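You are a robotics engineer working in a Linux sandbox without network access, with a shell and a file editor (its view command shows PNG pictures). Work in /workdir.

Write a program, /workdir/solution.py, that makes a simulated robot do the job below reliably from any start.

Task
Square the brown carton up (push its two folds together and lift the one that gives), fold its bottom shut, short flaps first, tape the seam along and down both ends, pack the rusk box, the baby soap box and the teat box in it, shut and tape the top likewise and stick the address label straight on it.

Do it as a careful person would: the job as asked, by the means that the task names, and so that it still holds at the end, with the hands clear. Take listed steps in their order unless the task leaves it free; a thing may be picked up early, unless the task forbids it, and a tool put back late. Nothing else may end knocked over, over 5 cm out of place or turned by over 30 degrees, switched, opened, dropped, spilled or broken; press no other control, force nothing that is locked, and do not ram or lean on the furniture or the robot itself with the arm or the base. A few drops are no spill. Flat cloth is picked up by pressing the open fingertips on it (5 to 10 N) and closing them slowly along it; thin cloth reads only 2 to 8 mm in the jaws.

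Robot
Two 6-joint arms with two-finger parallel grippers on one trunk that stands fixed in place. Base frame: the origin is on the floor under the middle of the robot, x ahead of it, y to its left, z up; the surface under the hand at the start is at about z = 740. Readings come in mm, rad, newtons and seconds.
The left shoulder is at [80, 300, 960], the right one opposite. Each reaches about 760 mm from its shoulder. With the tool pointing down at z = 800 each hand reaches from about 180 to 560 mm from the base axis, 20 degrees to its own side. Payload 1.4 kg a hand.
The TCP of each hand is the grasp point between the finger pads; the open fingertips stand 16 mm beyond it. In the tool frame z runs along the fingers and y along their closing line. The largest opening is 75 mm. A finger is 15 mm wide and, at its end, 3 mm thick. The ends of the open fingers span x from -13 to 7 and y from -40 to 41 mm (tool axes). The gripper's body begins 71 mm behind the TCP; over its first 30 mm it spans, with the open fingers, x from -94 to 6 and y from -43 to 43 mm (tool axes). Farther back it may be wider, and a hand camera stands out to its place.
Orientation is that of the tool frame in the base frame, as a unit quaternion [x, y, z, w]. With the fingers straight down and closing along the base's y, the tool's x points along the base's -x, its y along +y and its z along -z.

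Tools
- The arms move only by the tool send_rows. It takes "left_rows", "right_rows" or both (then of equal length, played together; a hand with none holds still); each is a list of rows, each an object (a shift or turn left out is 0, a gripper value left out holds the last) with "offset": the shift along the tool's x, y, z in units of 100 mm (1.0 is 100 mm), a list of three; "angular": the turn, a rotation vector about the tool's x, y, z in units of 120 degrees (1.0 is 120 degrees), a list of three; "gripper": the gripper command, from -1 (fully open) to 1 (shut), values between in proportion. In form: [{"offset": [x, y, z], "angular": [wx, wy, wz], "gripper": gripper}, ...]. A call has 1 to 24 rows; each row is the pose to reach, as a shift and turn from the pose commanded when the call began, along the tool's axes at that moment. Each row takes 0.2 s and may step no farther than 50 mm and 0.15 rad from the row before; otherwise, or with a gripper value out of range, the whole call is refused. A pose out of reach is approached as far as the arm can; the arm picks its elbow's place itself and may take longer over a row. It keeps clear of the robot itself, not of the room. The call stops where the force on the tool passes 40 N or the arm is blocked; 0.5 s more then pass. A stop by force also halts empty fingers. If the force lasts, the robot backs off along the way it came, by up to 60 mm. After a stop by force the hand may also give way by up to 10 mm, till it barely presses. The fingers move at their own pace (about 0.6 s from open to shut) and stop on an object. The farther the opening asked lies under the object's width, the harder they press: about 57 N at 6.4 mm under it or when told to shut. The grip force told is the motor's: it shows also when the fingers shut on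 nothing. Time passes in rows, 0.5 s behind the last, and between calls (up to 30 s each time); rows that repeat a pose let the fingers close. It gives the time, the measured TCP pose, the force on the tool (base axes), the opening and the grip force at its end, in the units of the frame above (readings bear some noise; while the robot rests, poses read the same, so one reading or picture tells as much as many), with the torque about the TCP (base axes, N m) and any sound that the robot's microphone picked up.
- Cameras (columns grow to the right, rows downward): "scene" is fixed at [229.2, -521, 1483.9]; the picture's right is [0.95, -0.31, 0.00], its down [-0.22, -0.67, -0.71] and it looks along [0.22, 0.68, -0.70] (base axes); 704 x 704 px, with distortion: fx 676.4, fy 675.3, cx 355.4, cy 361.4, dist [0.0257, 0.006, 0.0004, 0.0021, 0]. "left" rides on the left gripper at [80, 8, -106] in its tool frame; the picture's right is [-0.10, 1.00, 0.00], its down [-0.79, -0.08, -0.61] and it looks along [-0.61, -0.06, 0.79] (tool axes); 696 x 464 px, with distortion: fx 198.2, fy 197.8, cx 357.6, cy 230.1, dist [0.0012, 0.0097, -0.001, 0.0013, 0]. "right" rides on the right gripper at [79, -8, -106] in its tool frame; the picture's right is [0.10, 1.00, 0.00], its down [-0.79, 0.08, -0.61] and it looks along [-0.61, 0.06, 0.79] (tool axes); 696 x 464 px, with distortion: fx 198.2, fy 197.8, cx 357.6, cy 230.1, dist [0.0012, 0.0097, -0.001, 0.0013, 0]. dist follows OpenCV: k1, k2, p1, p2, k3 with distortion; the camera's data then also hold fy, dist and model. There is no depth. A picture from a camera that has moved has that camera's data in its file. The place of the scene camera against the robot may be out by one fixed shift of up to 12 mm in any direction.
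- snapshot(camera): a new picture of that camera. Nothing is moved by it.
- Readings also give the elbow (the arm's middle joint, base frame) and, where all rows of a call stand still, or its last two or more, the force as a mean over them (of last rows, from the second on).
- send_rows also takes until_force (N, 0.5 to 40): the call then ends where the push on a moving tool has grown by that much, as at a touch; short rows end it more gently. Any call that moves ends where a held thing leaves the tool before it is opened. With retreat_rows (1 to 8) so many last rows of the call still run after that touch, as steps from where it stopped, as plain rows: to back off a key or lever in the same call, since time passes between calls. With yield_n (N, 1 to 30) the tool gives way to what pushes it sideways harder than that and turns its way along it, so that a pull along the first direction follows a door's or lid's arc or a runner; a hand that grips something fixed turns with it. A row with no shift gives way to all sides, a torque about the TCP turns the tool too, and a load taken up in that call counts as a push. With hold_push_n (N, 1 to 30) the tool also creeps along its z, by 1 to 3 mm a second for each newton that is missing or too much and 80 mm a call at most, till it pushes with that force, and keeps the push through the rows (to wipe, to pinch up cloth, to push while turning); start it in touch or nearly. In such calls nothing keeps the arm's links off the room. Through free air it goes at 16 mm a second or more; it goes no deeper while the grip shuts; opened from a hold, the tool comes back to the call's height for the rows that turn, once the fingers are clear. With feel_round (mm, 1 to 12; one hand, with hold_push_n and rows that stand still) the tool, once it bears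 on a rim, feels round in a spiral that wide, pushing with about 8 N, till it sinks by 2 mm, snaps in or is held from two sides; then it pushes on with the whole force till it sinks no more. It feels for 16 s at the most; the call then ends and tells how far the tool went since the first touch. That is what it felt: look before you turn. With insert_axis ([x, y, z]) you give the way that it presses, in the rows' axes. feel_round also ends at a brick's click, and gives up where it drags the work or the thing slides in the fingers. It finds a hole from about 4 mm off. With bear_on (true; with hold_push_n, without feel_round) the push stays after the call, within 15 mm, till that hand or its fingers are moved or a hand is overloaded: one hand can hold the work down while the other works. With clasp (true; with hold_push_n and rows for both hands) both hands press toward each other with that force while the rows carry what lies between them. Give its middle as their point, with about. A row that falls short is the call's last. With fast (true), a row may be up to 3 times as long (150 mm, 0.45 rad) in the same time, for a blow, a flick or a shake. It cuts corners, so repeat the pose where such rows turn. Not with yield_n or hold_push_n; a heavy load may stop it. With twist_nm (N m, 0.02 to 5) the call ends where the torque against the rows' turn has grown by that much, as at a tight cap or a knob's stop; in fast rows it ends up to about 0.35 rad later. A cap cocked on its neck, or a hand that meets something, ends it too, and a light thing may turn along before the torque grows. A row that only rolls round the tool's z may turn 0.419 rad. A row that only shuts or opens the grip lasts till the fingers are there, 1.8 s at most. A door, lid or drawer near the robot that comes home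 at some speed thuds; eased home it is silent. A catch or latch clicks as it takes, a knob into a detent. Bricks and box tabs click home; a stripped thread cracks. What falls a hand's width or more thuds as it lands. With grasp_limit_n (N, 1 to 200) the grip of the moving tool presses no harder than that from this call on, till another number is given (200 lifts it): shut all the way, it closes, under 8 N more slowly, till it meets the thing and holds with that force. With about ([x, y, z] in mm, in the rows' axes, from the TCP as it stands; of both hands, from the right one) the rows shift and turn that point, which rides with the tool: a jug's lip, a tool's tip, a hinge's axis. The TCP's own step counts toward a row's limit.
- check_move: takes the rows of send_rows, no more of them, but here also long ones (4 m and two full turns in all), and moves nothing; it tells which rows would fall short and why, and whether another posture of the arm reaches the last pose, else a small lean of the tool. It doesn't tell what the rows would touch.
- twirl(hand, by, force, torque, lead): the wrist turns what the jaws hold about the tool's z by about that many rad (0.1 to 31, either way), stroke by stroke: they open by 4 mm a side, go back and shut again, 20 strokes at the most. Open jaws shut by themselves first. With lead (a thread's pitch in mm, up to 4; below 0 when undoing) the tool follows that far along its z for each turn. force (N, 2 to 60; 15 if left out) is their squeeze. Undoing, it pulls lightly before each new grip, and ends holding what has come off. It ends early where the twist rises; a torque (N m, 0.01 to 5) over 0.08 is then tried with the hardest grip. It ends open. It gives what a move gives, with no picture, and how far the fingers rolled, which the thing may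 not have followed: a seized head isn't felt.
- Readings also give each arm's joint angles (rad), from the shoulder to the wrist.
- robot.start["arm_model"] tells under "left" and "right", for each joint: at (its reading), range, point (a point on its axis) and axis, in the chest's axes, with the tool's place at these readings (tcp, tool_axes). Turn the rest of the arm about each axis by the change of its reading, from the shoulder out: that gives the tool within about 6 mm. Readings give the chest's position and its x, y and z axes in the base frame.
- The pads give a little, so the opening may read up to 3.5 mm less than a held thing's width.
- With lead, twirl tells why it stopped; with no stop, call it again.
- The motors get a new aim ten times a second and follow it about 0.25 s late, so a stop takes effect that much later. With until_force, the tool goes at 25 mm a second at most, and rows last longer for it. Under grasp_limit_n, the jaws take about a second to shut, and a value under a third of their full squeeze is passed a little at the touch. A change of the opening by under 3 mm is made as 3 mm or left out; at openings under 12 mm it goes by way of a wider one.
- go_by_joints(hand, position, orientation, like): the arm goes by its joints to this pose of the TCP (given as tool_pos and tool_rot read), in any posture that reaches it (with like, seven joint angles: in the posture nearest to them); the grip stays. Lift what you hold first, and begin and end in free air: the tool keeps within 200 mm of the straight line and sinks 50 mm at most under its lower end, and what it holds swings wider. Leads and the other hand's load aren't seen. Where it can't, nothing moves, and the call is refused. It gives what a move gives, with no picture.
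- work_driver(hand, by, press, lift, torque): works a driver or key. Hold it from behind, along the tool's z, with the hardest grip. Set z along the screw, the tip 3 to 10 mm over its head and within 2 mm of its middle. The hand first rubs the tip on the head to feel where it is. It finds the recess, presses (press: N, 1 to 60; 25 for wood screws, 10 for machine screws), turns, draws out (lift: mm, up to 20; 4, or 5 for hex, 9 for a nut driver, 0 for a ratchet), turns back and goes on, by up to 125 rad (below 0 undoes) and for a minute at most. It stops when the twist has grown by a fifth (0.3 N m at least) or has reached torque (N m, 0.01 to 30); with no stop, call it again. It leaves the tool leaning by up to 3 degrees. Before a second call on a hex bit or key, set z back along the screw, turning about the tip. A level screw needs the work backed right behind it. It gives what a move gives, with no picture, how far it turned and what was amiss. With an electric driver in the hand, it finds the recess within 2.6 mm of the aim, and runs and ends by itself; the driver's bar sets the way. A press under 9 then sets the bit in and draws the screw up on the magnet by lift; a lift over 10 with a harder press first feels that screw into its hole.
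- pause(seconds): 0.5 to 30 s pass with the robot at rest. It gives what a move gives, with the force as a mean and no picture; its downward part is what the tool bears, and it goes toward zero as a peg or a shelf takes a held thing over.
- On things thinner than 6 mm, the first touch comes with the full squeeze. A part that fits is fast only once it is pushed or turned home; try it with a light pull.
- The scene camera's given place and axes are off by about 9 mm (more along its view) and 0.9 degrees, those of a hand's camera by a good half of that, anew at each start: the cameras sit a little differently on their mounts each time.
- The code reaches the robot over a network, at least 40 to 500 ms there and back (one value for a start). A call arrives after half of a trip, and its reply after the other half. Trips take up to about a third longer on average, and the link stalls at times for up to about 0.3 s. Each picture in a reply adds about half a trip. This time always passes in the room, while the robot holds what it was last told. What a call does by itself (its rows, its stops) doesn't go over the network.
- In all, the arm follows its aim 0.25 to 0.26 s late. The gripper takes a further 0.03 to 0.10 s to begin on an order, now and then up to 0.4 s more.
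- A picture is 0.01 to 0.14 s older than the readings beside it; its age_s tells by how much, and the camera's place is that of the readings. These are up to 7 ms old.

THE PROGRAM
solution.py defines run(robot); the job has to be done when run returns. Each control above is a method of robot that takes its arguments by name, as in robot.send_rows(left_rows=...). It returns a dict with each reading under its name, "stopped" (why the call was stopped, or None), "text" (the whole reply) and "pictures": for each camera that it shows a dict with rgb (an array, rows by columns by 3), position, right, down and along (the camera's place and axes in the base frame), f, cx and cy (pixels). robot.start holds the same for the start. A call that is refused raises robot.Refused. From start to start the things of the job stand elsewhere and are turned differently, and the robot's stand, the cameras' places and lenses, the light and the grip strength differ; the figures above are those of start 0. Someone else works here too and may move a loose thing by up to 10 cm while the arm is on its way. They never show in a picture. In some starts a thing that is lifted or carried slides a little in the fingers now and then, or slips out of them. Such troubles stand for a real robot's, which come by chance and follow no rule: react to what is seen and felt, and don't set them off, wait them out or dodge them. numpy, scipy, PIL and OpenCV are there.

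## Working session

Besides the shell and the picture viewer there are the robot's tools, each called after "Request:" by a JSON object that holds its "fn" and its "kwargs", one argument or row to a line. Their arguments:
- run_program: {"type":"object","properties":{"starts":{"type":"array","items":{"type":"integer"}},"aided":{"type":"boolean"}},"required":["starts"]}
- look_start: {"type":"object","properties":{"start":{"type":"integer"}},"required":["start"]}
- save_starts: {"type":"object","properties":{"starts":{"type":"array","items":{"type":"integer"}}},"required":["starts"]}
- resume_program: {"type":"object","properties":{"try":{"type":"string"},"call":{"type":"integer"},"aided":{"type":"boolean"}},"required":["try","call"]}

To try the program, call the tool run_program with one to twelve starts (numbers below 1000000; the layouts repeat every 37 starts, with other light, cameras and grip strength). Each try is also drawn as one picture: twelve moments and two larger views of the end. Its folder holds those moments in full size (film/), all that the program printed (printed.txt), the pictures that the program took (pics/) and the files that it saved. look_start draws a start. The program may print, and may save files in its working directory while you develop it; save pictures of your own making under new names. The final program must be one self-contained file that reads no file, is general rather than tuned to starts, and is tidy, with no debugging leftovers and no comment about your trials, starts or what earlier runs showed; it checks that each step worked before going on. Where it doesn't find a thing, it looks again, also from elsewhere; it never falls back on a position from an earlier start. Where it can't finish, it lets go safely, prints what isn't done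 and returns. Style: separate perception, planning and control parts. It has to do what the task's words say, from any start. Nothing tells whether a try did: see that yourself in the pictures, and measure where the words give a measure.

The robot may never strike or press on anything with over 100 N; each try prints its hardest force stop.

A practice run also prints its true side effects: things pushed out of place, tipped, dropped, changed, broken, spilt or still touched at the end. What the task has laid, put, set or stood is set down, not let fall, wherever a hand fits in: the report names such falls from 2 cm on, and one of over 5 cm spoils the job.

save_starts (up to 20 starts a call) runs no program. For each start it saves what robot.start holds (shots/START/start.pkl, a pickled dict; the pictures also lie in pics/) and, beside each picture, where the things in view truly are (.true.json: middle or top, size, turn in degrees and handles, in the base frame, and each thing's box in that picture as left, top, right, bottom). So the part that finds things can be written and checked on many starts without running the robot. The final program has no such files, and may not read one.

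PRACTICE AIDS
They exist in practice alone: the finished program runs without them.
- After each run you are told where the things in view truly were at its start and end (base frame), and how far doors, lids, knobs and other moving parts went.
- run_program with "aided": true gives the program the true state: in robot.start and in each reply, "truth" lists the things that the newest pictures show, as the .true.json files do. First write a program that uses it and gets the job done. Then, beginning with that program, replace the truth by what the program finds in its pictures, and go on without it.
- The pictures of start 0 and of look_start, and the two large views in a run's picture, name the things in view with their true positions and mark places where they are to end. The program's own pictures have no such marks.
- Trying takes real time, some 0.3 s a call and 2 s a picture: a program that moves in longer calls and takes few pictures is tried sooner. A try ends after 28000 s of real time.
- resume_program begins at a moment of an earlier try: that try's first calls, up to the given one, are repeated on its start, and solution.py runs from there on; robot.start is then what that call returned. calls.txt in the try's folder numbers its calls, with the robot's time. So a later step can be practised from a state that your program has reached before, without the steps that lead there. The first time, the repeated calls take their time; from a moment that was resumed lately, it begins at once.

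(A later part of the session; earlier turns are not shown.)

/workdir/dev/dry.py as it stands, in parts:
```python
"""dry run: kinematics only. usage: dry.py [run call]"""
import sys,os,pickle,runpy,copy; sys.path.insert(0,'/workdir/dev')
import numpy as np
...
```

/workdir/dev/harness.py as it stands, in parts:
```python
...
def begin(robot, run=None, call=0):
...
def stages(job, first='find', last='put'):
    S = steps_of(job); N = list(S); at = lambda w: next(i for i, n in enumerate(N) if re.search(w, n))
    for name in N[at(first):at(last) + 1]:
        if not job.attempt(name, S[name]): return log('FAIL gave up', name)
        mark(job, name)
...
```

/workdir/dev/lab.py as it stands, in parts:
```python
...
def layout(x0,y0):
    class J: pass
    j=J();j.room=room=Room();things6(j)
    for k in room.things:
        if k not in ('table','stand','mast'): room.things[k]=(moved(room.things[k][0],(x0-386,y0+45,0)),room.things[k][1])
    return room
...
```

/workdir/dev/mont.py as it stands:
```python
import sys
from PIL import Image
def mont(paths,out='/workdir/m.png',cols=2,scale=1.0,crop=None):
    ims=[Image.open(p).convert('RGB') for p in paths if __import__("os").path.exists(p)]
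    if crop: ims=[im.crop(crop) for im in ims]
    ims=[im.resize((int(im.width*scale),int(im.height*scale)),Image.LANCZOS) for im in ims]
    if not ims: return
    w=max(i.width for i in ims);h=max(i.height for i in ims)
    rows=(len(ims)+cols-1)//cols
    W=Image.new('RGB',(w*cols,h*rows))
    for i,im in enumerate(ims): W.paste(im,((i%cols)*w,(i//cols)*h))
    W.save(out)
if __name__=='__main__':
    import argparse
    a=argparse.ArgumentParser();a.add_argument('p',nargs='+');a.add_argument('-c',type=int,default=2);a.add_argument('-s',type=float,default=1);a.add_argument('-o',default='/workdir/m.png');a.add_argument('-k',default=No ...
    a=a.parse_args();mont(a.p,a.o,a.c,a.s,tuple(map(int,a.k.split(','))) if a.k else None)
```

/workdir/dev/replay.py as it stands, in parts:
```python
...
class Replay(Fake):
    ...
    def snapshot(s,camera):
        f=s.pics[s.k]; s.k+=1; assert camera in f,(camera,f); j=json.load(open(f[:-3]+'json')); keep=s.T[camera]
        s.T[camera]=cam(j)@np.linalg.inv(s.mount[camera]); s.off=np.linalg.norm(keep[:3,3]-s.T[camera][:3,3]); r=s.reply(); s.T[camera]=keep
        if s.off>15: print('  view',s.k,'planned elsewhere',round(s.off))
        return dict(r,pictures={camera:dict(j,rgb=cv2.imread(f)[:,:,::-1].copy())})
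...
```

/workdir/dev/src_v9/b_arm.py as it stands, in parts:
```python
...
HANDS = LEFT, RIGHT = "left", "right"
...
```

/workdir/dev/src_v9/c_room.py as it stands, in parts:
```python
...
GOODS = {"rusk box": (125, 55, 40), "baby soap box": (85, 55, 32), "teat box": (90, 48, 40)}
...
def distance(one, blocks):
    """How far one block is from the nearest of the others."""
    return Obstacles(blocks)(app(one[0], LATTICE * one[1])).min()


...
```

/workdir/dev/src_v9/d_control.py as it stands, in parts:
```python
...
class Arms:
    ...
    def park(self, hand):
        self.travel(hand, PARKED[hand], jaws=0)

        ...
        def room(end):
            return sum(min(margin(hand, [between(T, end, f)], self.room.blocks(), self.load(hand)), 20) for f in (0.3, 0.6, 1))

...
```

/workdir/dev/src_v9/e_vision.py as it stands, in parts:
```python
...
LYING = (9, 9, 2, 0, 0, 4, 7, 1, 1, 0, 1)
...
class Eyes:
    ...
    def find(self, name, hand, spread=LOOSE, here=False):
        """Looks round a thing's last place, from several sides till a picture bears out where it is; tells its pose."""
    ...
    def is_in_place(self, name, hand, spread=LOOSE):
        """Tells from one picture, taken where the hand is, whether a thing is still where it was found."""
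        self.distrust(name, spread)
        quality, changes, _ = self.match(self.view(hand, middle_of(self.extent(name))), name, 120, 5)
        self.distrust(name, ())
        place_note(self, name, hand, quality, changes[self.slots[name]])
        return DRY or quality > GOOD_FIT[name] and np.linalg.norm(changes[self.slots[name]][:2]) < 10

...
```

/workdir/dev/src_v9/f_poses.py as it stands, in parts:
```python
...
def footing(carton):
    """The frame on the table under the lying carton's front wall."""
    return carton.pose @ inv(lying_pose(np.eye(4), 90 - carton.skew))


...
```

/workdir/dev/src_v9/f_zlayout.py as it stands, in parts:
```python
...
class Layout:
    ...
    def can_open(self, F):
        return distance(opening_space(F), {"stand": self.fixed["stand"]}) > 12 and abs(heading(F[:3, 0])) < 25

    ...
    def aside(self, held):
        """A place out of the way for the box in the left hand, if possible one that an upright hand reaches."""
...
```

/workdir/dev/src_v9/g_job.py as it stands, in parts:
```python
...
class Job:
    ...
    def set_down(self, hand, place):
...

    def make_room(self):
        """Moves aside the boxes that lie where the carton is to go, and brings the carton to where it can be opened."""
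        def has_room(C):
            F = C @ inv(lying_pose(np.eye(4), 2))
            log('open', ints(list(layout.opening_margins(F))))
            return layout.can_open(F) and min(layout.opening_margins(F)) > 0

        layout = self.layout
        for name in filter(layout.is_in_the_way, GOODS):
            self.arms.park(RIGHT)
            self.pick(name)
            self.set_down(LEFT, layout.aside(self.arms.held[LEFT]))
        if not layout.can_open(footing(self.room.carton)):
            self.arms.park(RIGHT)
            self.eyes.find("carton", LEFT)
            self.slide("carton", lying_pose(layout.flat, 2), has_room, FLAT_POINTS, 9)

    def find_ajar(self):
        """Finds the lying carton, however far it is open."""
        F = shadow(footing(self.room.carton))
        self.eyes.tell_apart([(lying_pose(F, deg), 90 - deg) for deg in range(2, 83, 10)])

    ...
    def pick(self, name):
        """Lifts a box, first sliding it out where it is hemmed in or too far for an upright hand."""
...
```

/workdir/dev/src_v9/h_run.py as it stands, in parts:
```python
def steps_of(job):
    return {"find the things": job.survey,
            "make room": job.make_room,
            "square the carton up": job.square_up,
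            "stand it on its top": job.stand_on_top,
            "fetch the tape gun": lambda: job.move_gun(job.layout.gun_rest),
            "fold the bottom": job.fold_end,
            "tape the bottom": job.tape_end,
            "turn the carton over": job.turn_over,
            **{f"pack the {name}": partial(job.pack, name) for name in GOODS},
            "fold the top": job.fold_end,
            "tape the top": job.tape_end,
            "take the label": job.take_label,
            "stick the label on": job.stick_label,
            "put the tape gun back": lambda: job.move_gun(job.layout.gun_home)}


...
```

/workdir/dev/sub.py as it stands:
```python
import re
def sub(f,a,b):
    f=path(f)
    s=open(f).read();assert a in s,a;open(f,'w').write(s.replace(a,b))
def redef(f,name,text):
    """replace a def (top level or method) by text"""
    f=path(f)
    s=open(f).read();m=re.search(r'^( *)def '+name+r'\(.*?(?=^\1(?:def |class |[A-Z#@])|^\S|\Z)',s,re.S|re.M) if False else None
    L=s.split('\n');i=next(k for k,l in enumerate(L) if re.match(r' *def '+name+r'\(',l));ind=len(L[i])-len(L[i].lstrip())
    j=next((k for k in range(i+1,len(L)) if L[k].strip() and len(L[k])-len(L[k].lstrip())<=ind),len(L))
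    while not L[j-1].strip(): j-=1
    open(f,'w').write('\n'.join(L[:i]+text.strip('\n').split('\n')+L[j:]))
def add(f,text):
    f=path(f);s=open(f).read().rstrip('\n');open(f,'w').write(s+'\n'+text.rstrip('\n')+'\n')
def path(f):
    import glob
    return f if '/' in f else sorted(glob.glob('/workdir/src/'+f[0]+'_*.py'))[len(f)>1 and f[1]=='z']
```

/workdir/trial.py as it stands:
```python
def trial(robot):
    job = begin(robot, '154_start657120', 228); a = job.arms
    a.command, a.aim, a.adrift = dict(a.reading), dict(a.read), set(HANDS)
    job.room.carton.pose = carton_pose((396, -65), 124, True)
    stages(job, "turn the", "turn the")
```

```bash
cd /workdir && R=runs/156_start939370; python3 dev/mont.py $R/film/07*.png $R/film/08*.png $R/film/09*.png $R/pics/{089_left,092_left,096_left,105_right,108_right,122_right}.png -c 3 -s .62; grep -n "^def roof_pinch" -A 24 solution.py | cut -d- -f2-; grep -n "^TIPPED" solution.py
```

```text
1275:def roof_pinch(C):
    """The left jaws on the flap that is uppermost while the carton lies."""
    return flap_pinch(C, "far long", 0, -30, 0, 50, 1)


def tipped(C, deg):
    """The lying carton, tipped about the far edge that it rests on."""
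    edge = np.array([0, -HALF_WIDTH - CARD, -HALF_HEIGHT - FLAP])
    return C @ pose(edge, rot(X, -deg)) @ pose(-edge)


def roof_hook(C, deg):
    """The open jaws lift that flap while the carton tips; they are turned as they will be once it is TIPPED."""
    return put(tip_of(roof_pinch(tipped(C, deg))), roof_pinch(tipped(C, TIPPED))[:3, :3])


def aloft(C, height):
    """The open carton with its lowest corner at this height over the table."""
    return raised(C, TABLE + height + abs(C[2, :3]) @ (END, HALF_WIDTH + CARD, HALF_HEIGHT + FLAP) - C[2, 3])


def way_onto_top(start, end):
    return [aloft(between(tipped(start, TIPPED), end, f), 15) for f in np.linspace(0, 1, 13)] + [end]


1220:TIPPED = 22
```

View /workdir/m.png

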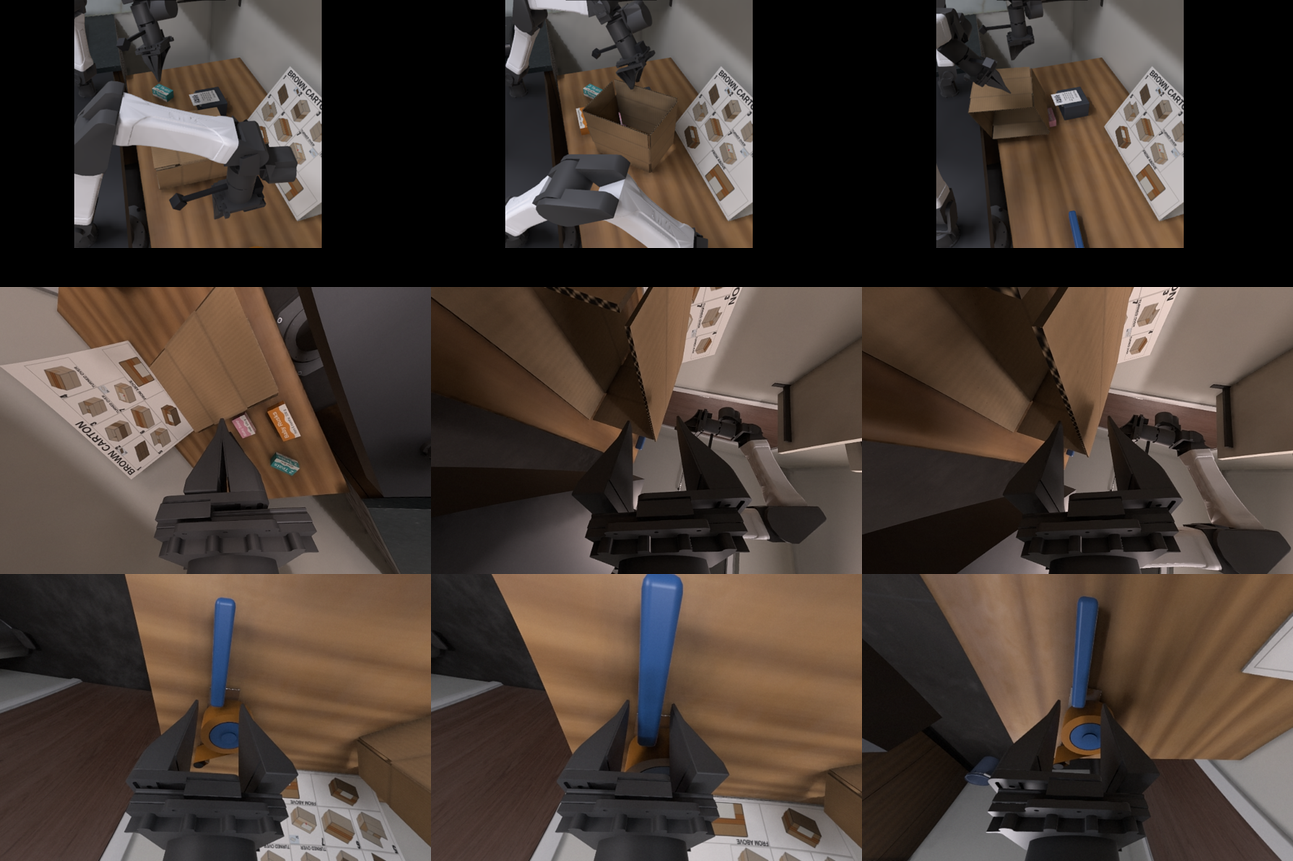

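View /workdir/m156.png

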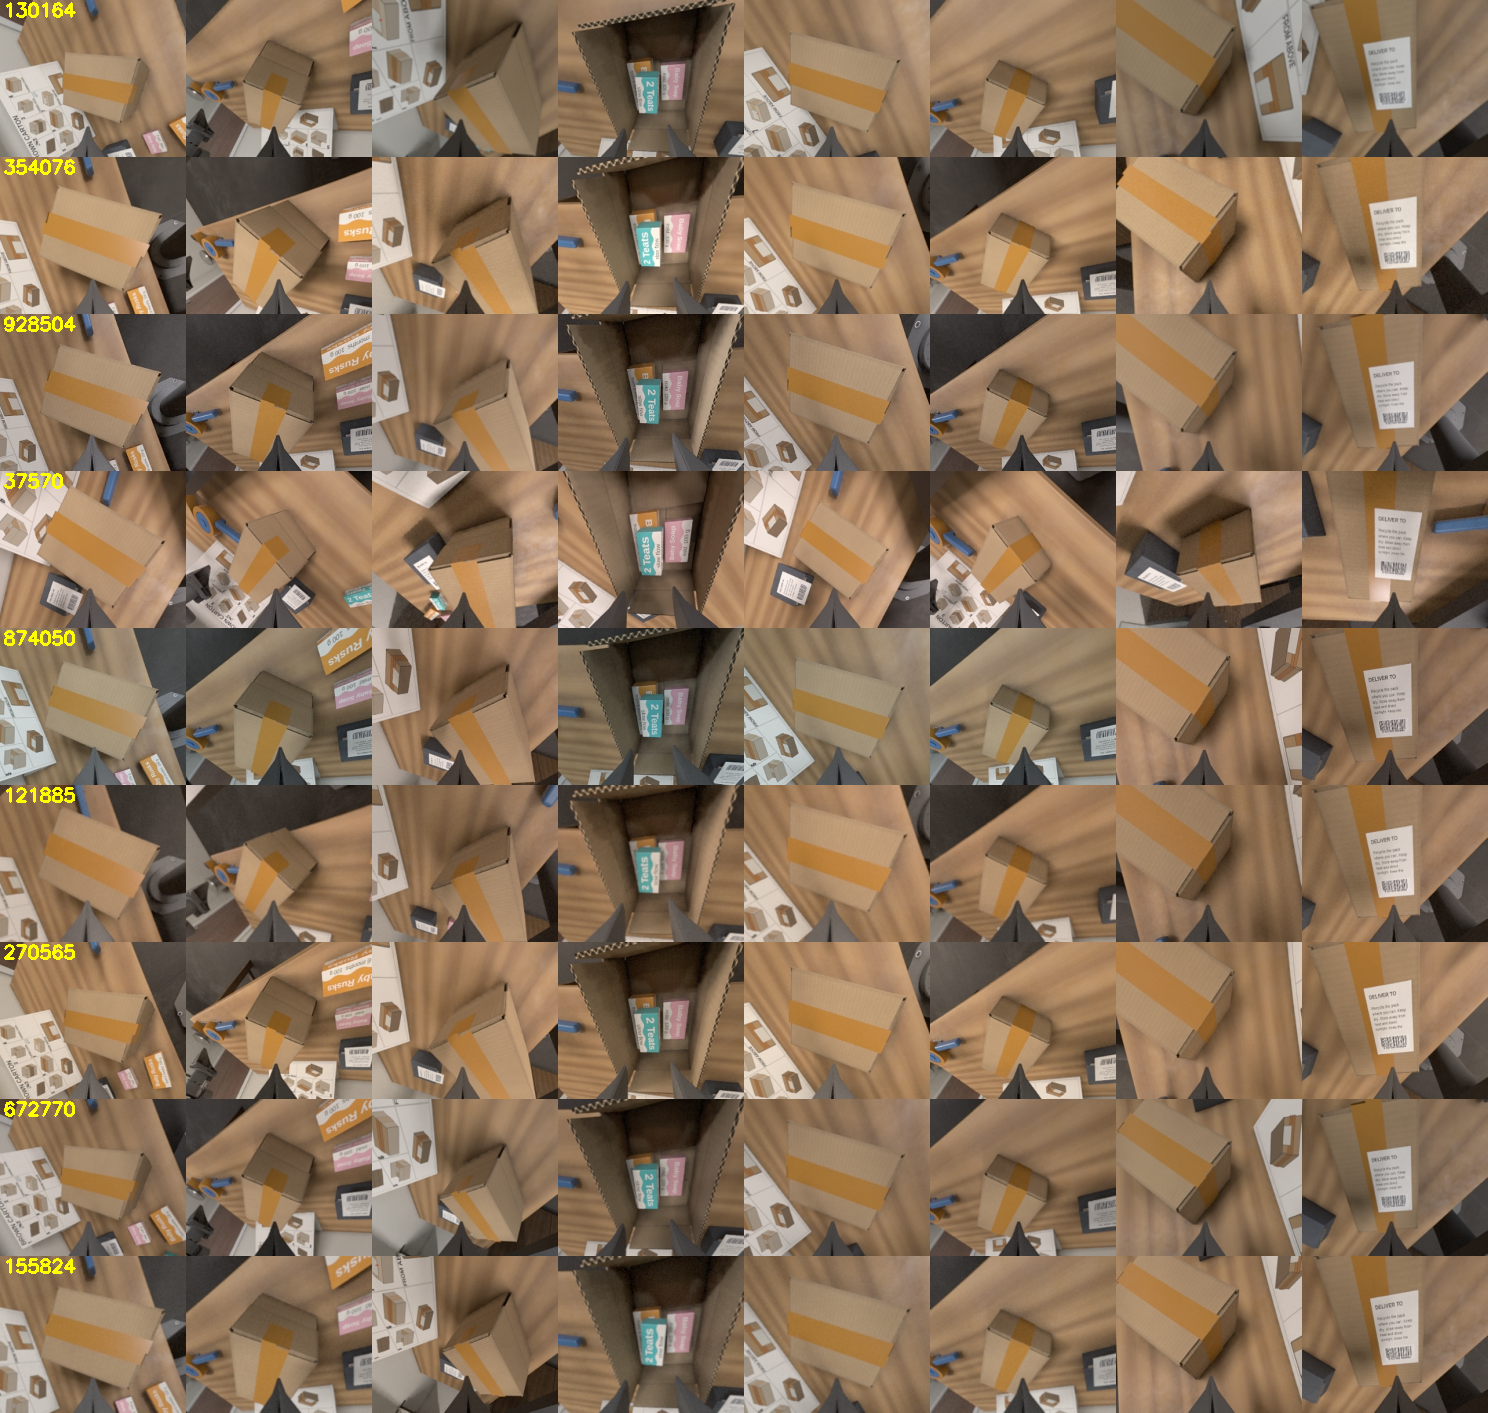

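```bash
cd /workdir && python3 - <<'EOF'
import cv2,glob,numpy as np
a=cv2.imread(glob.glob('runs/156_start939370/film/08*')[0])[120:520,150:550]
a=cv2.convertScaleAbs(cv2.resize(a,None,fx=2,fy=2,interpolation=cv2.INTER_CUBIC),alpha=1.6)
b=cv2.imread('runs/156_start939370/pics/089_left.png')[0:400,200:560]; b=cv2.resize(b,None,fx=2,fy=2)
cv2.imwrite('m.png',np.hstack([a,b]))
EOF
ls runs | grep -E "start(14|6|30)$" | tail -5; grep -n "^def flap_pinch" -A 5 solution.py
```

```text
099_start14
100_start14
145_start14
148_start14
154_start6
1269:def flap_pinch(C, side, deg, slant, along, out, turn):
1270-    """Jaws round a flap, the fingers in its plane and slanted toward its x."""
1271-    z = X * sind(slant) - Y * cosd(slant)
1272-    return flap_frame(C, side, deg) @ put((along, out, 0), frame(z, turn * np.cross(Z, z)))
1273-
1274-Traceback (most recent call last):
  File "<stdin>", line 5, in <module>
    return _nx.concatenate(arrs, 1, dtype=dtype, casting=casting)
           ~~~~~~~~~~~~~~~^^^^^^^^^^^^^^^^^^^^^^^^^^^^^^^^^^^^^^^
ValueError: all the input array dimensions except for the concatenation axis must match exactly, but along dimension 0, the array at index 0 has size 560 and the array at index 1 has size 800
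```

View /workdir/m.png

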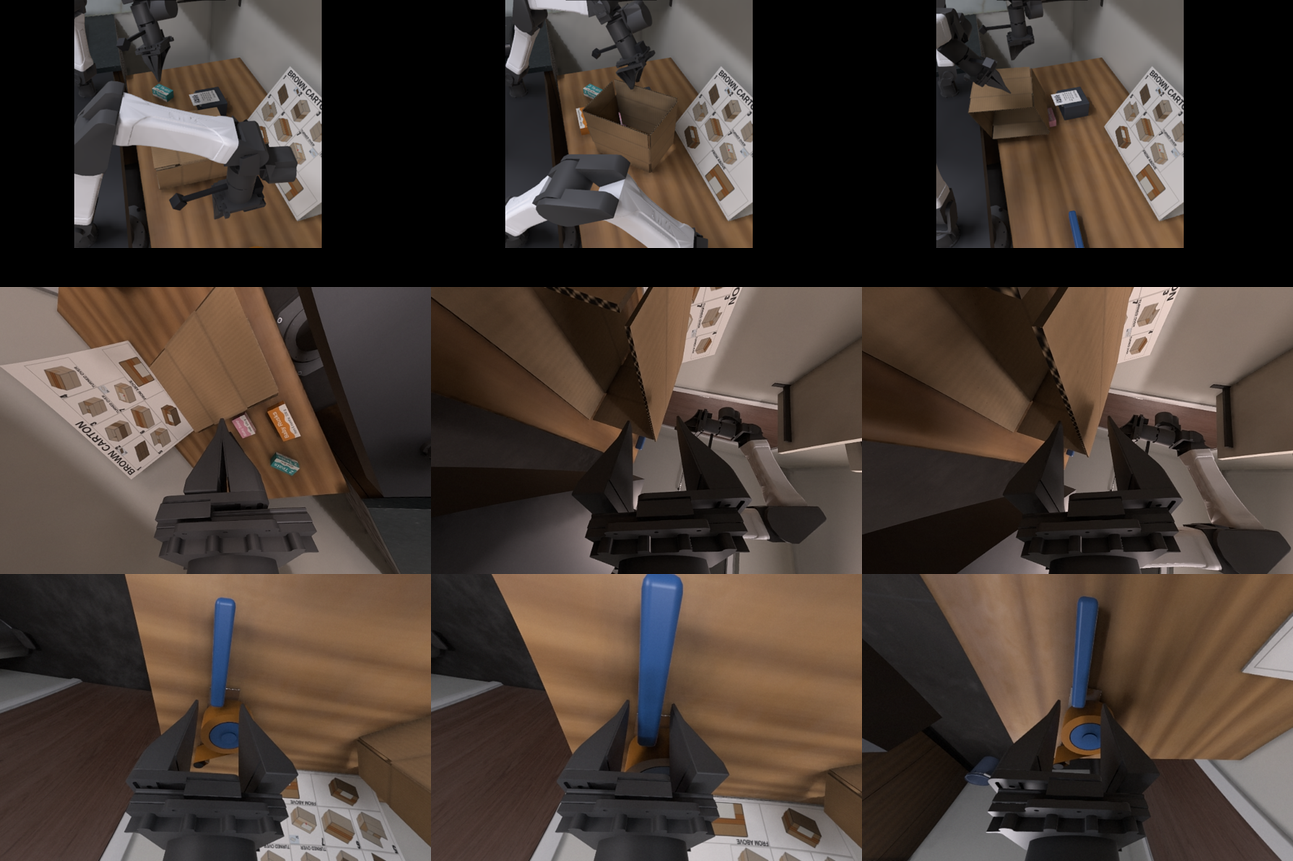

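```bash
cd /workdir && cat > solution.py <<'EOF'
import cv2
def run(robot):
    for cam in ('scene', 'left', 'right'):
        r = robot.snapshot(camera=cam)
        cv2.imwrite(f'my_{cam}.png', r['pictures'][cam]['rgb'][:, :, ::-1])
        if cam == 'left':
            for t in r['truth']: print(t['name'][-22:], t.get('centre'), t.get('yaw'), t.get('tilt'), t.get('now'))
    print(r['left_tool_pos'], r['left_tool_rot'], r['left_width'])
EOF
```

```text
(no output)
```

Request:
{"fn": "resume_program", "kwargs": {
  "try": "156_start939370",
  "call": 81,
  "aided": true
}}

```text
start 939370: the program crashed; ended at 192 s after 3 calls; force stops 0; side effects: carton back bottom is still touched; picture: runs/157_start939370/film.png
truly, at the start (base frame, mm): brown carton middle [386.0, -45.0, 742.0], turned -90.0 degrees; rusk box middle [296.0, 170.0, 760.0], turned -90.0 degrees; brown carton inside top [341.0, -45.0, 818.0], turned -90.0 degrees; baby soap box middle [391.0, 170.0, 756.0], turned -90.0 degrees; teat box middle [365.0, 344.0, 760.0], turned -52.0 degrees; address label middle [520.0, 190.0, 815.0], turned -90.0 degrees; brown carton left bottom flap middle [301.0, -10.0, 748.0], turned to 0.0 degrees (shut 90.0, open 0.0); brown carton front bottom flap middle [297.0, -45.0, 742.0], turned to 0.0 degrees (shut 90.0, open 0.0); brown carton left wall middle [386.0, -10.0, 748.0], turned to 2.0 degrees (shut 90.0, open 0.0); brown carton back bottom flap middle [297.0, -195.0, 751.0], turned to 0.0 degrees (shut 90.0, open 0.0); brown carton left top flap middle [471.0, -10.0, 748.0], turned to 0.0 degrees (shut 90.0, open 0.0); brown carton back wall middle [386.0, -195.0, 751.0], turned to 178.0 degrees (shut 90.0, open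 0.0); brown carton front top flap middle [475.0, -45.0, 742.0], turned to 0.0 degrees (shut 90.0, open 0.0); brown carton right bottom flap middle [301.0, -230.0, 744.0], turned to -0.0 degrees (shut 90.0, open 0.0); label feeder middle [546.0, 190.0, 777.0], turned -90.0 degrees; brown carton right wall middle [386.0, -230.0, 744.0], turned to 2.0 degrees (shut 90.0, open 0.0)
truly, at the end (base frame, mm): brown carton middle [379.0, -88.0, 865.0], turned -42.0 degrees; teat box middle [365.0, 344.0, 760.0], turned -52.0 degrees; address label middle [520.0, 190.0, 815.0], turned -90.0 degrees; brown carton back bottom flap middle [490.0, -11.0, 982.0], turned to -1.0 degrees (shut 90.0, open 0.0); brown carton left bottom flap middle [347.0, 20.0, 965.0], turned to 0.0 degrees (shut 90.0, open 0.0); brown carton back wall middle [500.0, 2.0, 895.0], turned to 100.8 degrees (shut 90.0, open 0.0); brown carton left wall middle [358.0, 33.0, 882.0], turned to 79.2 degrees (shut 90.0, open 0.0); brown carton front bottom flap middle [369.0, -102.0, 953.0], turned to 0.3 degrees (shut 90.0, open 0.0); brown carton right bottom flap middle [512.0, -132.0, 962.0], turned to -0.0 degrees (shut 90.0, open 0.0); blue tape gun middle [430.0, -486.0, 769.0], turned 4.0 degrees; brown carton right wall middle [522.0, -118.0, 879.0], turned to 79.2 degrees (shut 90.0, open 0.0); brown carton back top flap middle [512.0, 17.0, 808.0], turned to -1.4 degrees (shut 90.0, open 0.0); brown carton right top flap middle [533.0, -105.0, 795.0], turned to -0.0 degrees (shut 90.0, open 0.0); brown carton front top flap middle [391.0, -73.0, 779.0], turned to 1.5 degrees (shut 90.0, open 0.0); label feeder middle [546.0, 190.0, 777.0], turned -90.0 degrees; carton leaflet middle [740.0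, -163.0, 873.0], turned -90.0 degrees
truly, parts that move: brown carton left bottom flap turns from 90 (shut) to 0 (open) degrees: 0 at the start, 0 to 0 on the way, 0 at the end; brown carton front bottom flap turns from 90 (shut) to 0 (open) degrees: 0 at the start, 0 to 0.3 on the way, 0.3 at the end; brown carton left wall turns from 90 (shut) to 0 (open) degrees: 2 at the start, 2 to 135 on the way, 79.2 at the end; brown carton back bottom flap turns from 90 (shut) to 0 (open) degrees: 0 at the start, -5.1 to 0 on the way, -1 at the end; brown carton left top flap turns from 90 (shut) to 0 (open) degrees: 0 at the start, 0 to 0.7 on the way, 0.7 at the end; brown carton back wall turns from 90 (shut) to 0 (open) degrees: 178 at the start, 45 to 178 on the way, 100.8 at the end; brown carton front top flap turns from 90 (shut) to 0 (open) degrees: 0 at the start, 0 to 1.5 on the way, 1.5 at the end; brown carton right bottom flap turns from 90 (shut) to 0 (open) degrees: -0 at the start, -0 to -0 on the way, -0 at the end
brown carton [379.0, -88.0, 865.0] -42.0 79 None
rusk box [296.0, 170.0, 760.0] -90.0 0 None
brown carton inside None -42.0 None None
baby soap box [424.0, 126.0, 756.0] -91.0 0 None
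teat box [365.0, 344.0, 760.0] -52.0 0 None
address label [520.0, 190.0, 815.0] -90.0 0 None
arton back bottom flap [490.0, -11.0, 982.0] None None -1.0
arton left bottom flap [347.0, 20.0, 965.0] None None 0.0
brown carton back wall [500.0, 2.0, 895.0] None None 100.8
brown carton left wall [358.0, 33.0, 882.0] None None 79.2
rton front bottom flap [369.0, -102.0, 953.0] None None 0.3
rton right bottom flap [512.0, -132.0, 962.0] None None -0.0
blue tape gun [430.0, -486.0, 769.0] 4.0 0 None
rown carton right wall [522.0, -118.0, 879.0] None None 79.2
n carton back top flap [512.0, 17.0, 808.0] None None -1.4
n carton left top flap [368.0, 46.0, 799.0] None None 0.7
Traceback (most recent call last):
  File "solution.py", line 8, in run
    print(r['left_tool_pos'], r['left_tool_rot'], r['left_width'])
          ~^^^^^^^^^^^^^^^^^
KeyError: 'left_tool_pos'
```

```bash
cd /workdir && python3 - <<'EOF'
import sys; sys.path.insert(0,'/workdir/dev')
from sub import *
sub('g','''    def make_room(self):
''','''    def move_aside(self, name):
        self.arms.park(RIGHT)
        self.pick(name)
        self.set_down(LEFT, self.layout.aside(self.arms.held[LEFT]))

    def make_room(self):
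''')
s=open(path('g')).read()
i=s.index("        for name in filter(layout.is_in_the_way, GOODS):"); j=s.index("        if not layout.can_open(footing(self.room.carton)):")
print(s[i:j])
s=s[:i]+"        for name in filter(layout.is_in_the_way, GOODS):\n            self.move_aside(name)\n"+s[j:]
open(path('g'),'w').write(s)
sub('g','''    def find_ajar(self):
''','''    def keep_room(self):
        """Moves aside a box that has meanwhile come to lie where the carton is to stand."""
        for name in [name for name in GOODS if not self.eyes.is_in_place(name, LEFT)]:
            with suppress(Trouble):
                self.eyes.find(name, LEFT)
        for name in GOODS:
            if distance(self.room.things[name], self.layout.reserved) < 2:
                self.move_aside(name)

    def find_ajar(self):
''')
sub('h','''            "stand it on its top": job.stand_on_top,''','''            "keep its place free": job.keep_room,
            "stand it on its top": job.stand_on_top,''')
EOF
echo 'def trial(robot): stages(begin(robot), "find", "stand it")' > trial.py
for f in src/[a-h]_*.py dev/harness.py trial.py; do cat $f; echo; echo; done > solution.py; python3 dev/dry.py; grep "==\|FAIL\|TROUBLE" /tmp/dry/log.txt
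```

```text
        for name in filter(layout.is_in_the_way, GOODS):
            self.arms.park(RIGHT)
            self.pick(name)
            self.set_down(LEFT, layout.aside(self.arms.held[LEFT]))

dry ok t 174 lowest margin 0.19
== find the things: call 41 t 90
== make room: call 41 t 90
== square the carton up: call 67 t 149
== keep its place free: call 67 t 149
== stand it on its top: call 77 t 174
```

Request:
{"fn": "run_program", "kwargs": {
  "starts": [939370,18,22],
  "aided": true
}}

```text
start 939370: the program ran to its end; ended at 189 s after 84 calls; force stops 0; side effects: none; picture: runs/158_start939370/film.png
truly, at the start (base frame, mm): brown carton middle [386.0, -45.0, 742.0], turned -90.0 degrees; rusk box middle [296.0, 170.0, 760.0], turned -90.0 degrees; brown carton inside top [341.0, -45.0, 818.0], turned -90.0 degrees; baby soap box middle [391.0, 170.0, 756.0], turned -90.0 degrees; teat box middle [365.0, 344.0, 760.0], turned -52.0 degrees; address label middle [520.0, 190.0, 815.0], turned -90.0 degrees; brown carton left bottom flap middle [301.0, -10.0, 748.0], turned to 0.0 degrees (shut 90.0, open 0.0); brown carton front bottom flap middle [297.0, -45.0, 742.0], turned to 0.0 degrees (shut 90.0, open 0.0); brown carton left wall middle [386.0, -10.0, 748.0], turned to 2.0 degrees (shut 90.0, open 0.0); brown carton back bottom flap middle [297.0, -195.0, 751.0], turned to 0.0 degrees (shut 90.0, open 0.0); brown carton left top flap middle [471.0, -10.0, 748.0], turned to 0.0 degrees (shut 90.0, open 0.0); brown carton back wall middle [386.0, -195.0, 751.0], turned to 178.0 degrees (shut 90.0, open 0.0); brown carton front top flap middle [475.0, -45.0, 742.0], turned to 0.0 degrees (shut 90.0, open 0.0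); brown carton right bottom flap middle [301.0, -230.0, 744.0], turned to -0.0 degrees (shut 90.0, open 0.0); label feeder middle [546.0, 190.0, 777.0], turned -90.0 degrees; brown carton right wall middle [386.0, -230.0, 744.0], turned to 2.0 degrees (shut 90.0, open 0.0)
truly, at the end (base frame, mm): brown carton middle [370.0, -82.0, 866.0], turned -42.0 degrees; brown carton inside top [421.0, -25.0, 911.0], turned -42.0 degrees; teat box middle [365.0, 344.0, 760.0], turned -52.0 degrees; brown carton back bottom flap middle [491.0, 11.0, 955.0], turned to 1.2 degrees (shut 90.0, open 0.0); brown carton left bottom flap middle [348.0, 40.0, 951.0], turned to 0.0 degrees (shut 90.0, open 0.0); brown carton back wall middle [491.0, 12.0, 866.0], turned to 100.7 degrees (shut 90.0, open 0.0); brown carton front bottom flap middle [370.0, -82.0, 955.0], turned to 0.1 degrees (shut 90.0, open 0.0); brown carton right bottom flap middle [514.0, -110.0, 951.0], turned to -0.0 degrees (shut 90.0, open 0.0); brown carton left wall middle [348.0, 40.0, 866.0], turned to 79.3 degrees (shut 90.0, open 0.0); blue tape gun middle [430.0, -486.0, 769.0], turned 4.0 degrees; brown carton right wall middle [514.0, -110.0, 866.0], turned to 79.3 degrees (shut 90.0, open 0.0); brown carton back top flap middle [491.0, 12.0, 778.0], turned to -0.0 degrees (shut 90.0, open 0.0); brown carton right top flap middle [514.0, -110.0, 782.0], turned to -0.0 degrees (shut 90.0, open 0.0); brown carton front top flap middle [370.0, -81.0, 778.0], turned to 1.1 degrees (shut 90.0, open 0.0); label feeder middle [546.0, 190.0, 777.0], turned -90.0 degrees; carton leaflet middle [740.0, -163.0, 873.0], turned -90.0 degrees
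truly, parts that move: brown carton left bottom flap turns from 90 (shut) to 0 (open) degrees: 0 at the start, 0 to 0 on the way, 0 at the end; brown carton front bottom flap turns from 90 (shut) to 0 (open) degrees: 0 at the start, 0 to 0.1 on the way, 0.1 at the end; brown carton left wall turns from 90 (shut) to 0 (open) degrees: 2 at the start, 2 to 135 on the way, 79.3 at the end; brown carton back bottom flap turns from 90 (shut) to 0 (open) degrees: 0 at the start, -1.4 to 1.2 on the way, 1.2 at the end; brown carton left top flap turns from 90 (shut) to 0 (open) degrees: 0 at the start, 0 to 0 on the way, 0 at the end; brown carton back wall turns from 90 (shut) to 0 (open) degrees: 178 at the start, 45 to 178 on the way, 100.7 at the end; brown carton front top flap turns from 90 (shut) to 0 (open) degrees: 0 at the start, 0 to 1.1 on the way, 1.1 at the end; brown carton right bottom flap turns from 90 (shut) to 0 (open) degrees: -0 at the start, -0 to -0 on the way, -0 at the end

start 18: the program ran to its end; ended at 341 s after 135 calls; force stops 0; side effects: none; picture: runs/158_start18/film.png
truly, at the start (base frame, mm): brown carton middle [312.0, -163.0, 742.0], turned -135.0 degrees; rusk box middle [396.0, 64.0, 760.0], turned -121.0 degrees; brown carton inside top [280.0, -132.0, 818.0], turned -135.0 degrees; baby soap box middle [467.0, -15.0, 756.0], turned -135.0 degrees; teat box middle [553.0, 100.0, 760.0], turned 162.0 degrees; address label middle [573.0, -92.0, 815.0], turned -135.0 degrees; brown carton left wall middle [337.0, -139.0, 748.0], turned to 2.0 degrees (shut 90.0, open 0.0); brown carton left bottom flap middle [277.0, -79.0, 748.0], turned to 0.0 degrees (shut 90.0, open 0.0); brown carton front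 bottom flap middle [249.0, -101.0, 742.0], turned to 0.0 degrees (shut 90.0, open 0.0); brown carton left top flap middle [397.0, -199.0, 748.0], turned to 0.0 degrees (shut 90.0, open 0.0); brown carton front top flap middle [375.0, -226.0, 742.0], turned to 0.0 degrees (shut 90.0, open 0.0); brown carton back wall middle [206.0, -269.0, 751.0], turned to 178.0 degrees (shut 90.0, open 0.0); brown carton back bottom flap middle [143.0, -207.0, 751.0], turned to 0.0 degrees (shut 90.0, open 0.0); brown carton back top flap middle [269.0, -332.0, 751.0], turned to 0.0 degrees (shut 90.0, open 0.0); label feeder middle [591.0, -110.0, 777.0], turned -135.0 degrees; carton leaflet middle [492.0, -481.0, 873.0], turned -134.0 degrees
truly, at the end (base frame, mm): brown carton middle [279.0, -166.0, 866.0], turned -58.0 degrees; rusk box middle [602.0, 248.0, 760.0], turned -121.0 degrees; brown carton inside top [344.0, -125.0, 911.0], turned -58.0 degrees; baby soap box middle [499.0, 248.0, 756.0], turned -135.0 degrees; teat box middle [553.0, 100.0, 760.0], turned 162.0 degrees; address label middle [573.0, -92.0, 815.0], turned -135.0 degrees; brown carton back bottom flap middle [420.0, -108.0, 955.0], turned to 0.9 degrees (shut 90.0, open 0.0); brown carton left bottom flap middle [291.0, -42.0, 951.0], turned to 0.0 degrees (shut 90.0, open 0.0); brown carton right bottom flap middle [409.0, -232.0, 951.0], turned to -0.0 degrees (shut 90.0, open 0.0); brown carton back wall middle [421.0, -107.0, 866.0], turned to 100.1 degrees (shut 90.0, open 0.0); brown carton front bottom flap middle [279.0, -166.0, 955.0], turned to 0.0 degrees (shut 90.0, open 0.0); brown carton right wall middle [409.0, -232.0, 866.0], turned to 79.9 degrees (shut 90.0, open 0.0); carton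 leaflet middle [492.0, -481.0, 873.0], turned -134.0 degrees; brown carton left wall middle [291.0, -42.0, 866.0], turned to 79.9 degrees (shut 90.0, open 0.0); brown carton right top flap middle [409.0, -232.0, 782.0], turned to -0.1 degrees (shut 90.0, open 0.0); brown carton back top flap middle [421.0, -108.0, 778.0], turned to 0.5 degrees (shut 90.0, open 0.0)
truly, parts that move: brown carton left wall turns from 90 (shut) to 0 (open) degrees: 2 at the start, 2 to 135 on the way, 79.9 at the end; brown carton left bottom flap turns from 90 (shut) to 0 (open) degrees: 0 at the start, 0 to 0 on the way, 0 at the end; brown carton front bottom flap turns from 90 (shut) to 0 (open) degrees: 0 at the start, 0 to 0.1 on the way, 0 at the end; brown carton left top flap turns from 90 (shut) to 0 (open) degrees: 0 at the start, 0 to 0 on the way, 0 at the end; brown carton front top flap turns from 90 (shut) to 0 (open) degrees: 0 at the start, 0 to 0.1 on the way, 0.1 at the end; brown carton back wall turns from 90 (shut) to 0 (open) degrees: 178 at the start, 45 to 178 on the way, 100.1 at the end; brown carton back bottom flap turns from 90 (shut) to 0 (open) degrees: 0 at the start, -1.3 to 1 on the way, 0.9 at the end; brown carton back top flap turns from 90 (shut) to 0 (open) degrees: 0 at the start, 0 to 0.6 on the way, 0.5 at the end

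start 22: the program ran to its end; ended at 219 s after 83 calls; force stops 0; side effects: none; picture: runs/158_start22/film.png
truly, at the start (base frame, mm): brown carton middle [486.0, -45.0, 742.0], turned -90.0 degrees; rusk box middle [387.0, 178.0, 760.0], turned -95.0 degrees; brown carton inside top [441.0, -45.0, 818.0], turned -90.0 degrees; baby soap box middle [491.0, 170.0, 756.0], turned -90.0 degrees; teat box middle [495.0, 357.0, 760.0], turned -76.0 degrees; address label middle [620.0, 190.0, 815.0], turned -90.0 degrees; brown carton front bottom flap middle [397.0, -45.0, 742.0], turned to 0.0 degrees (shut 90.0, open 0.0); brown carton left bottom flap middle [401.0, -10.0, 748.0], turned to 0.0 degrees (shut 90.0, open 0.0); brown carton back bottom flap middle [397.0, -195.0, 751.0], turned to 0.0 degrees (shut 90.0, open 0.0); brown carton right bottom flap middle [401.0, -230.0, 744.0], turned to -0.0 degrees (shut 90.0, open 0.0); brown carton left wall middle [486.0, -10.0, 748.0], turned to 2.0 degrees (shut 90.0, open 0.0); brown carton back wall middle [486.0, -195.0, 751.0], turned to 178.0 degrees (shut 90.0, open 0.0); brown carton right wall middle [486.0, -230.0, 744.0], turned to 2.0 degrees (shut 90.0, open 0.0); label feeder middle [646.0, 190.0, 777.0], turned -90.0 degrees; brown carton left top flap middle [571.0, -10.0, 748.0], turned to 0.0 degrees (shut 90.0, open 0.0); brown carton front top flap middle [575.0, -45.0, 742.0], turned to 0.0 degrees (shut 90.0, open 0.0)
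truly, at the end (base frame, mm): brown carton middle [367.0, -81.0, 866.0], turned -42.0 degrees; rusk box middle [387.0, 178.0, 760.0], turned -95.0 degrees; brown carton inside top [418.0, -24.0, 911.0], turned -42.0 degrees; teat box middle [495.0, 357.0, 760.0], turned -76.0 degrees; address label middle [620.0, 190.0, 815.0], turned -90.0 degrees; brown carton back bottom flap middle [489.0, 11.0, 955.0], turned to 1.3 degrees (shut 90.0, open 0.0); brown carton left bottom flap middle [346.0, 41.0, 951.0], turned to 0.0 degrees (shut 90.0, open 0.0); brown carton back wall middle [490.0, 12.0, 866.0], turned to 101.2 degrees (shut 90.0, open 0.0); brown carton front bottom flap middle [367.0, -81.0, 955.0], turned to 0.0 degrees (shut 90.0, open 0.0); brown carton right bottom flap middle [511.0, -110.0, 951.0], turned to -0.0 degrees (shut 90.0, open 0.0); brown carton left wall middle [346.0, 41.0, 866.0], turned to 78.8 degrees (shut 90.0, open 0.0); brown carton right wall middle [511.0, -110.0, 866.0], turned to 78.8 degrees (shut 90.0, open 0.0); brown carton back top flap middle [490.0, 12.0, 778.0], turned to 0.0 degrees (shut 90.0, open 0.0); blue tape gun middle [552.0, -474.0, 769.0], turned -1.0 degrees; brown carton right top flap middle [511.0, -110.0, 782.0], turned to -0.0 degrees (shut 90.0, open 0.0); brown carton front top flap middle [367.0, -80.0, 778.0], turned to 0.9 degrees (shut 90.0, open 0.0)
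truly, parts that move: brown carton front bottom flap turns from 90 (shut) to 0 (open) degrees: 0 at the start, 0 to 0 on the way, 0 at the end; brown carton left bottom flap turns from 90 (shut) to 0 (open) degrees: 0 at the start, 0 to 0 on the way, 0 at the end; brown carton back bottom flap turns from 90 (shut) to 0 (open) degrees: 0 at the start, -1.3 to 1.4 on the way, 1.3 at the end; brown carton right bottom flap turns from 90 (shut) to 0 (open) degrees: -0 at the start, -0 to -0 on the way, -0 at the end; brown carton left wall turns from 90 (shut) to 0 (open) degrees: 2 at the start, 2 to 135 on the way, 78.8 at the end; brown carton back wall turns from 90 (shut) to 0 (open) degrees: 178 at the start, 45 to 178 on the way, 101.2 at the end; brown carton right wall turns from 90 (shut) to 0 (open) degrees: 2 at the start, 2 to 135 on the way, 78.8 at the end; brown carton left top flap turns from 90 (shut) to 0 (open) degrees: 0 at the start, 0 to 0 on the way, 0 at the end
```

```bash
cd /workdir && for s in 939370 18 22; do sed -n '/== square/,/== keep/p' runs/158_start$s/log.txt | cut -c1-140; done; N=$(grep "== square" runs/158_start939370/log.txt | sed 's/.*call \([0-9]*\).*/\1/'); cat > trial.py <<EOF
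def trial(robot):
    job = begin(robot, '158_start939370', $N); a = job.arms
    a.command, a.aim, a.adrift = dict(a.reading), dict(a.read), set(HANDS)
    job.eyes.find("carton", LEFT, LYING, here=True)
    stages(job, "keep its", "fold the bottom")
EOF
for f in src/[a-h]_*.py dev/harness.py trial.py; do cat $f; echo; echo; done > solution.py
```

```text
== square the carton up: call 69 t 163
@70 glance keep_room l rusk [62,62] [-1,0] [-2,-1,0]0
@71 glance keep_room l baby [45,47] [-1,0] [-2,0,0]-0
@72 glance keep_room l teat [51,50] [-1,0] [-2,0,0]0
== keep its place free: call 72 t 163
== square the carton up: call 116 t 300
@117 glance keep_room l rusk [0] [0,0] [-2,-1,0]-0
@118 glance keep_room l baby [0] [0,0] [-4,-2,0]0
@119 glance keep_room l teat [25] [-2,1] [-4,0,0]-0
@121 keep_room l rusk [45,46] [-2,-2,0]-1 
@123 keep_room l baby [61,61] [-3,-2,0]0 
== keep its place free: call 123 t 309
== square the carton up: call 68 t 187
@69 glance keep_room l rusk [48,49] [1,-1] [0,1,0]0
@70 glance keep_room l baby [47,47] [1,-1] [-1,1,0]-0
@71 glance keep_room l teat [48,45] [1,-1] [-1,1,0]-0
== keep its place free: call 71 t 187
```

Request:
{"fn": "resume_program", "kwargs": {
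  "try": "156_start939370",
  "call": 69,
  "aided": true
}}

```text
start 939370: the program ran to its end; ended at 383 s after 133 calls; force stops 0; side effects: none; picture: runs/159_start939370/film.png
truly, at the start (base frame, mm): brown carton middle [386.0, -45.0, 742.0], turned -90.0 degrees; rusk box middle [296.0, 170.0, 760.0], turned -90.0 degrees; brown carton inside top [341.0, -45.0, 818.0], turned -90.0 degrees; baby soap box middle [391.0, 170.0, 756.0], turned -90.0 degrees; teat box middle [365.0, 344.0, 760.0], turned -52.0 degrees; address label middle [520.0, 190.0, 815.0], turned -90.0 degrees; brown carton left bottom flap middle [301.0, -10.0, 748.0], turned to 0.0 degrees (shut 90.0, open 0.0); brown carton front bottom flap middle [297.0, -45.0, 742.0], turned to 0.0 degrees (shut 90.0, open 0.0); brown carton left wall middle [386.0, -10.0, 748.0], turned to 2.0 degrees (shut 90.0, open 0.0); brown carton back bottom flap middle [297.0, -195.0, 751.0], turned to 0.0 degrees (shut 90.0, open 0.0); brown carton left top flap middle [471.0, -10.0, 748.0], turned to 0.0 degrees (shut 90.0, open 0.0); brown carton back wall middle [386.0, -195.0, 751.0], turned to 178.0 degrees (shut 90.0, open 0.0); brown carton front top flap middle [475.0, -45.0, 742.0], turned to 0.0 degrees (shut 90.0, open 0.0); brown carton right bottom flap middle [301.0, -230.0, 744.0], turned to -0.0 degrees (shut 90.0, open 0.0); label feeder middle [546.0, 190.0, 777.0], turned -90.0 degrees; brown carton right wall middle [386.0, -230.0, 744.0], turned to 2.0 degrees (shut 90.0, open 0.0)
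truly, at the end (base frame, mm): brown carton middle [375.0, -102.0, 866.0], turned -47.0 degrees; rusk box middle [296.0, 170.0, 760.0], turned -90.0 degrees; brown carton inside top [431.0, -50.0, 911.0], turned -47.0 degrees; baby soap box middle [588.0, 316.0, 756.0], turned -96.0 degrees; teat box middle [365.0, 344.0, 760.0], turned -52.0 degrees; address label middle [520.0, 190.0, 815.0], turned -90.0 degrees; brown carton back bottom flap middle [469.0, -23.0, 940.0], turned to 52.5 degrees (shut 90.0, open 0.0); brown carton left bottom flap middle [381.0, 1.0, 914.0], turned to 88.4 degrees (shut 90.0, open 0.0); brown carton right bottom flap middle [484.0, -105.0, 914.0], turned to 88.7 degrees (shut 90.0, open 0.0); brown carton front bottom flap middle [391.0, -87.0, 948.0], turned to 37.2 degrees (shut 90.0, open 0.0); brown carton back wall middle [491.0, -2.0, 866.0], turned to 92.5 degrees (shut 90.0, open 0.0); brown carton right wall middle [509.0, -134.0, 866.0], turned to 87.5 degrees (shut 90.0, open 0.0); brown carton back top flap middle [490.0, -3.0, 778.0], turned to 1.2 degrees (shut 90.0, open 0.0); brown carton right top flap middle [509.0, -134.0, 782.0], turned to -0.0 degrees (shut 90.0, open 0.0); brown carton front top flap middle [375.0, -102.0, 778.0], turned to 1.4 degrees (shut 90.0, open 0.0); carton leaflet middle [740.0, -163.0, 873.0], turned -90.0 degrees
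truly, parts that move: brown carton left bottom flap turns from 90 (shut) to 0 (open) degrees: 0 at the start, -9.2 to 159.4 on the way, 88.4 at the end; brown carton front bottom flap turns from 90 (shut) to 0 (open) degrees: 0 at the start, -1.3 to 76.8 on the way, 37.2 at the end; brown carton left wall turns from 90 (shut) to 0 (open) degrees: 2 at the start, 2 to 135 on the way, 87.5 at the end; brown carton back bottom flap turns from 90 (shut) to 0 (open) degrees: 0 at the start, -1.4 to 90.1 on the way, 52.5 at the end; brown carton left top flap turns from 90 (shut) to 0 (open) degrees: 0 at the start, 0 to 0 on the way, 0 at the end; brown carton back wall turns from 90 (shut) to 0 (open) degrees: 178 at the start, 45 to 178 on the way, 92.5 at the end; brown carton front top flap turns from 90 (shut) to 0 (open) degrees: 0 at the start, -0.5 to 1.4 on the way, 1.4 at the end; brown carton right bottom flap turns from 90 (shut) to 0 (open) degrees: -0 at the start, -0 to 89.8 on the way, 88.7 at the end
```

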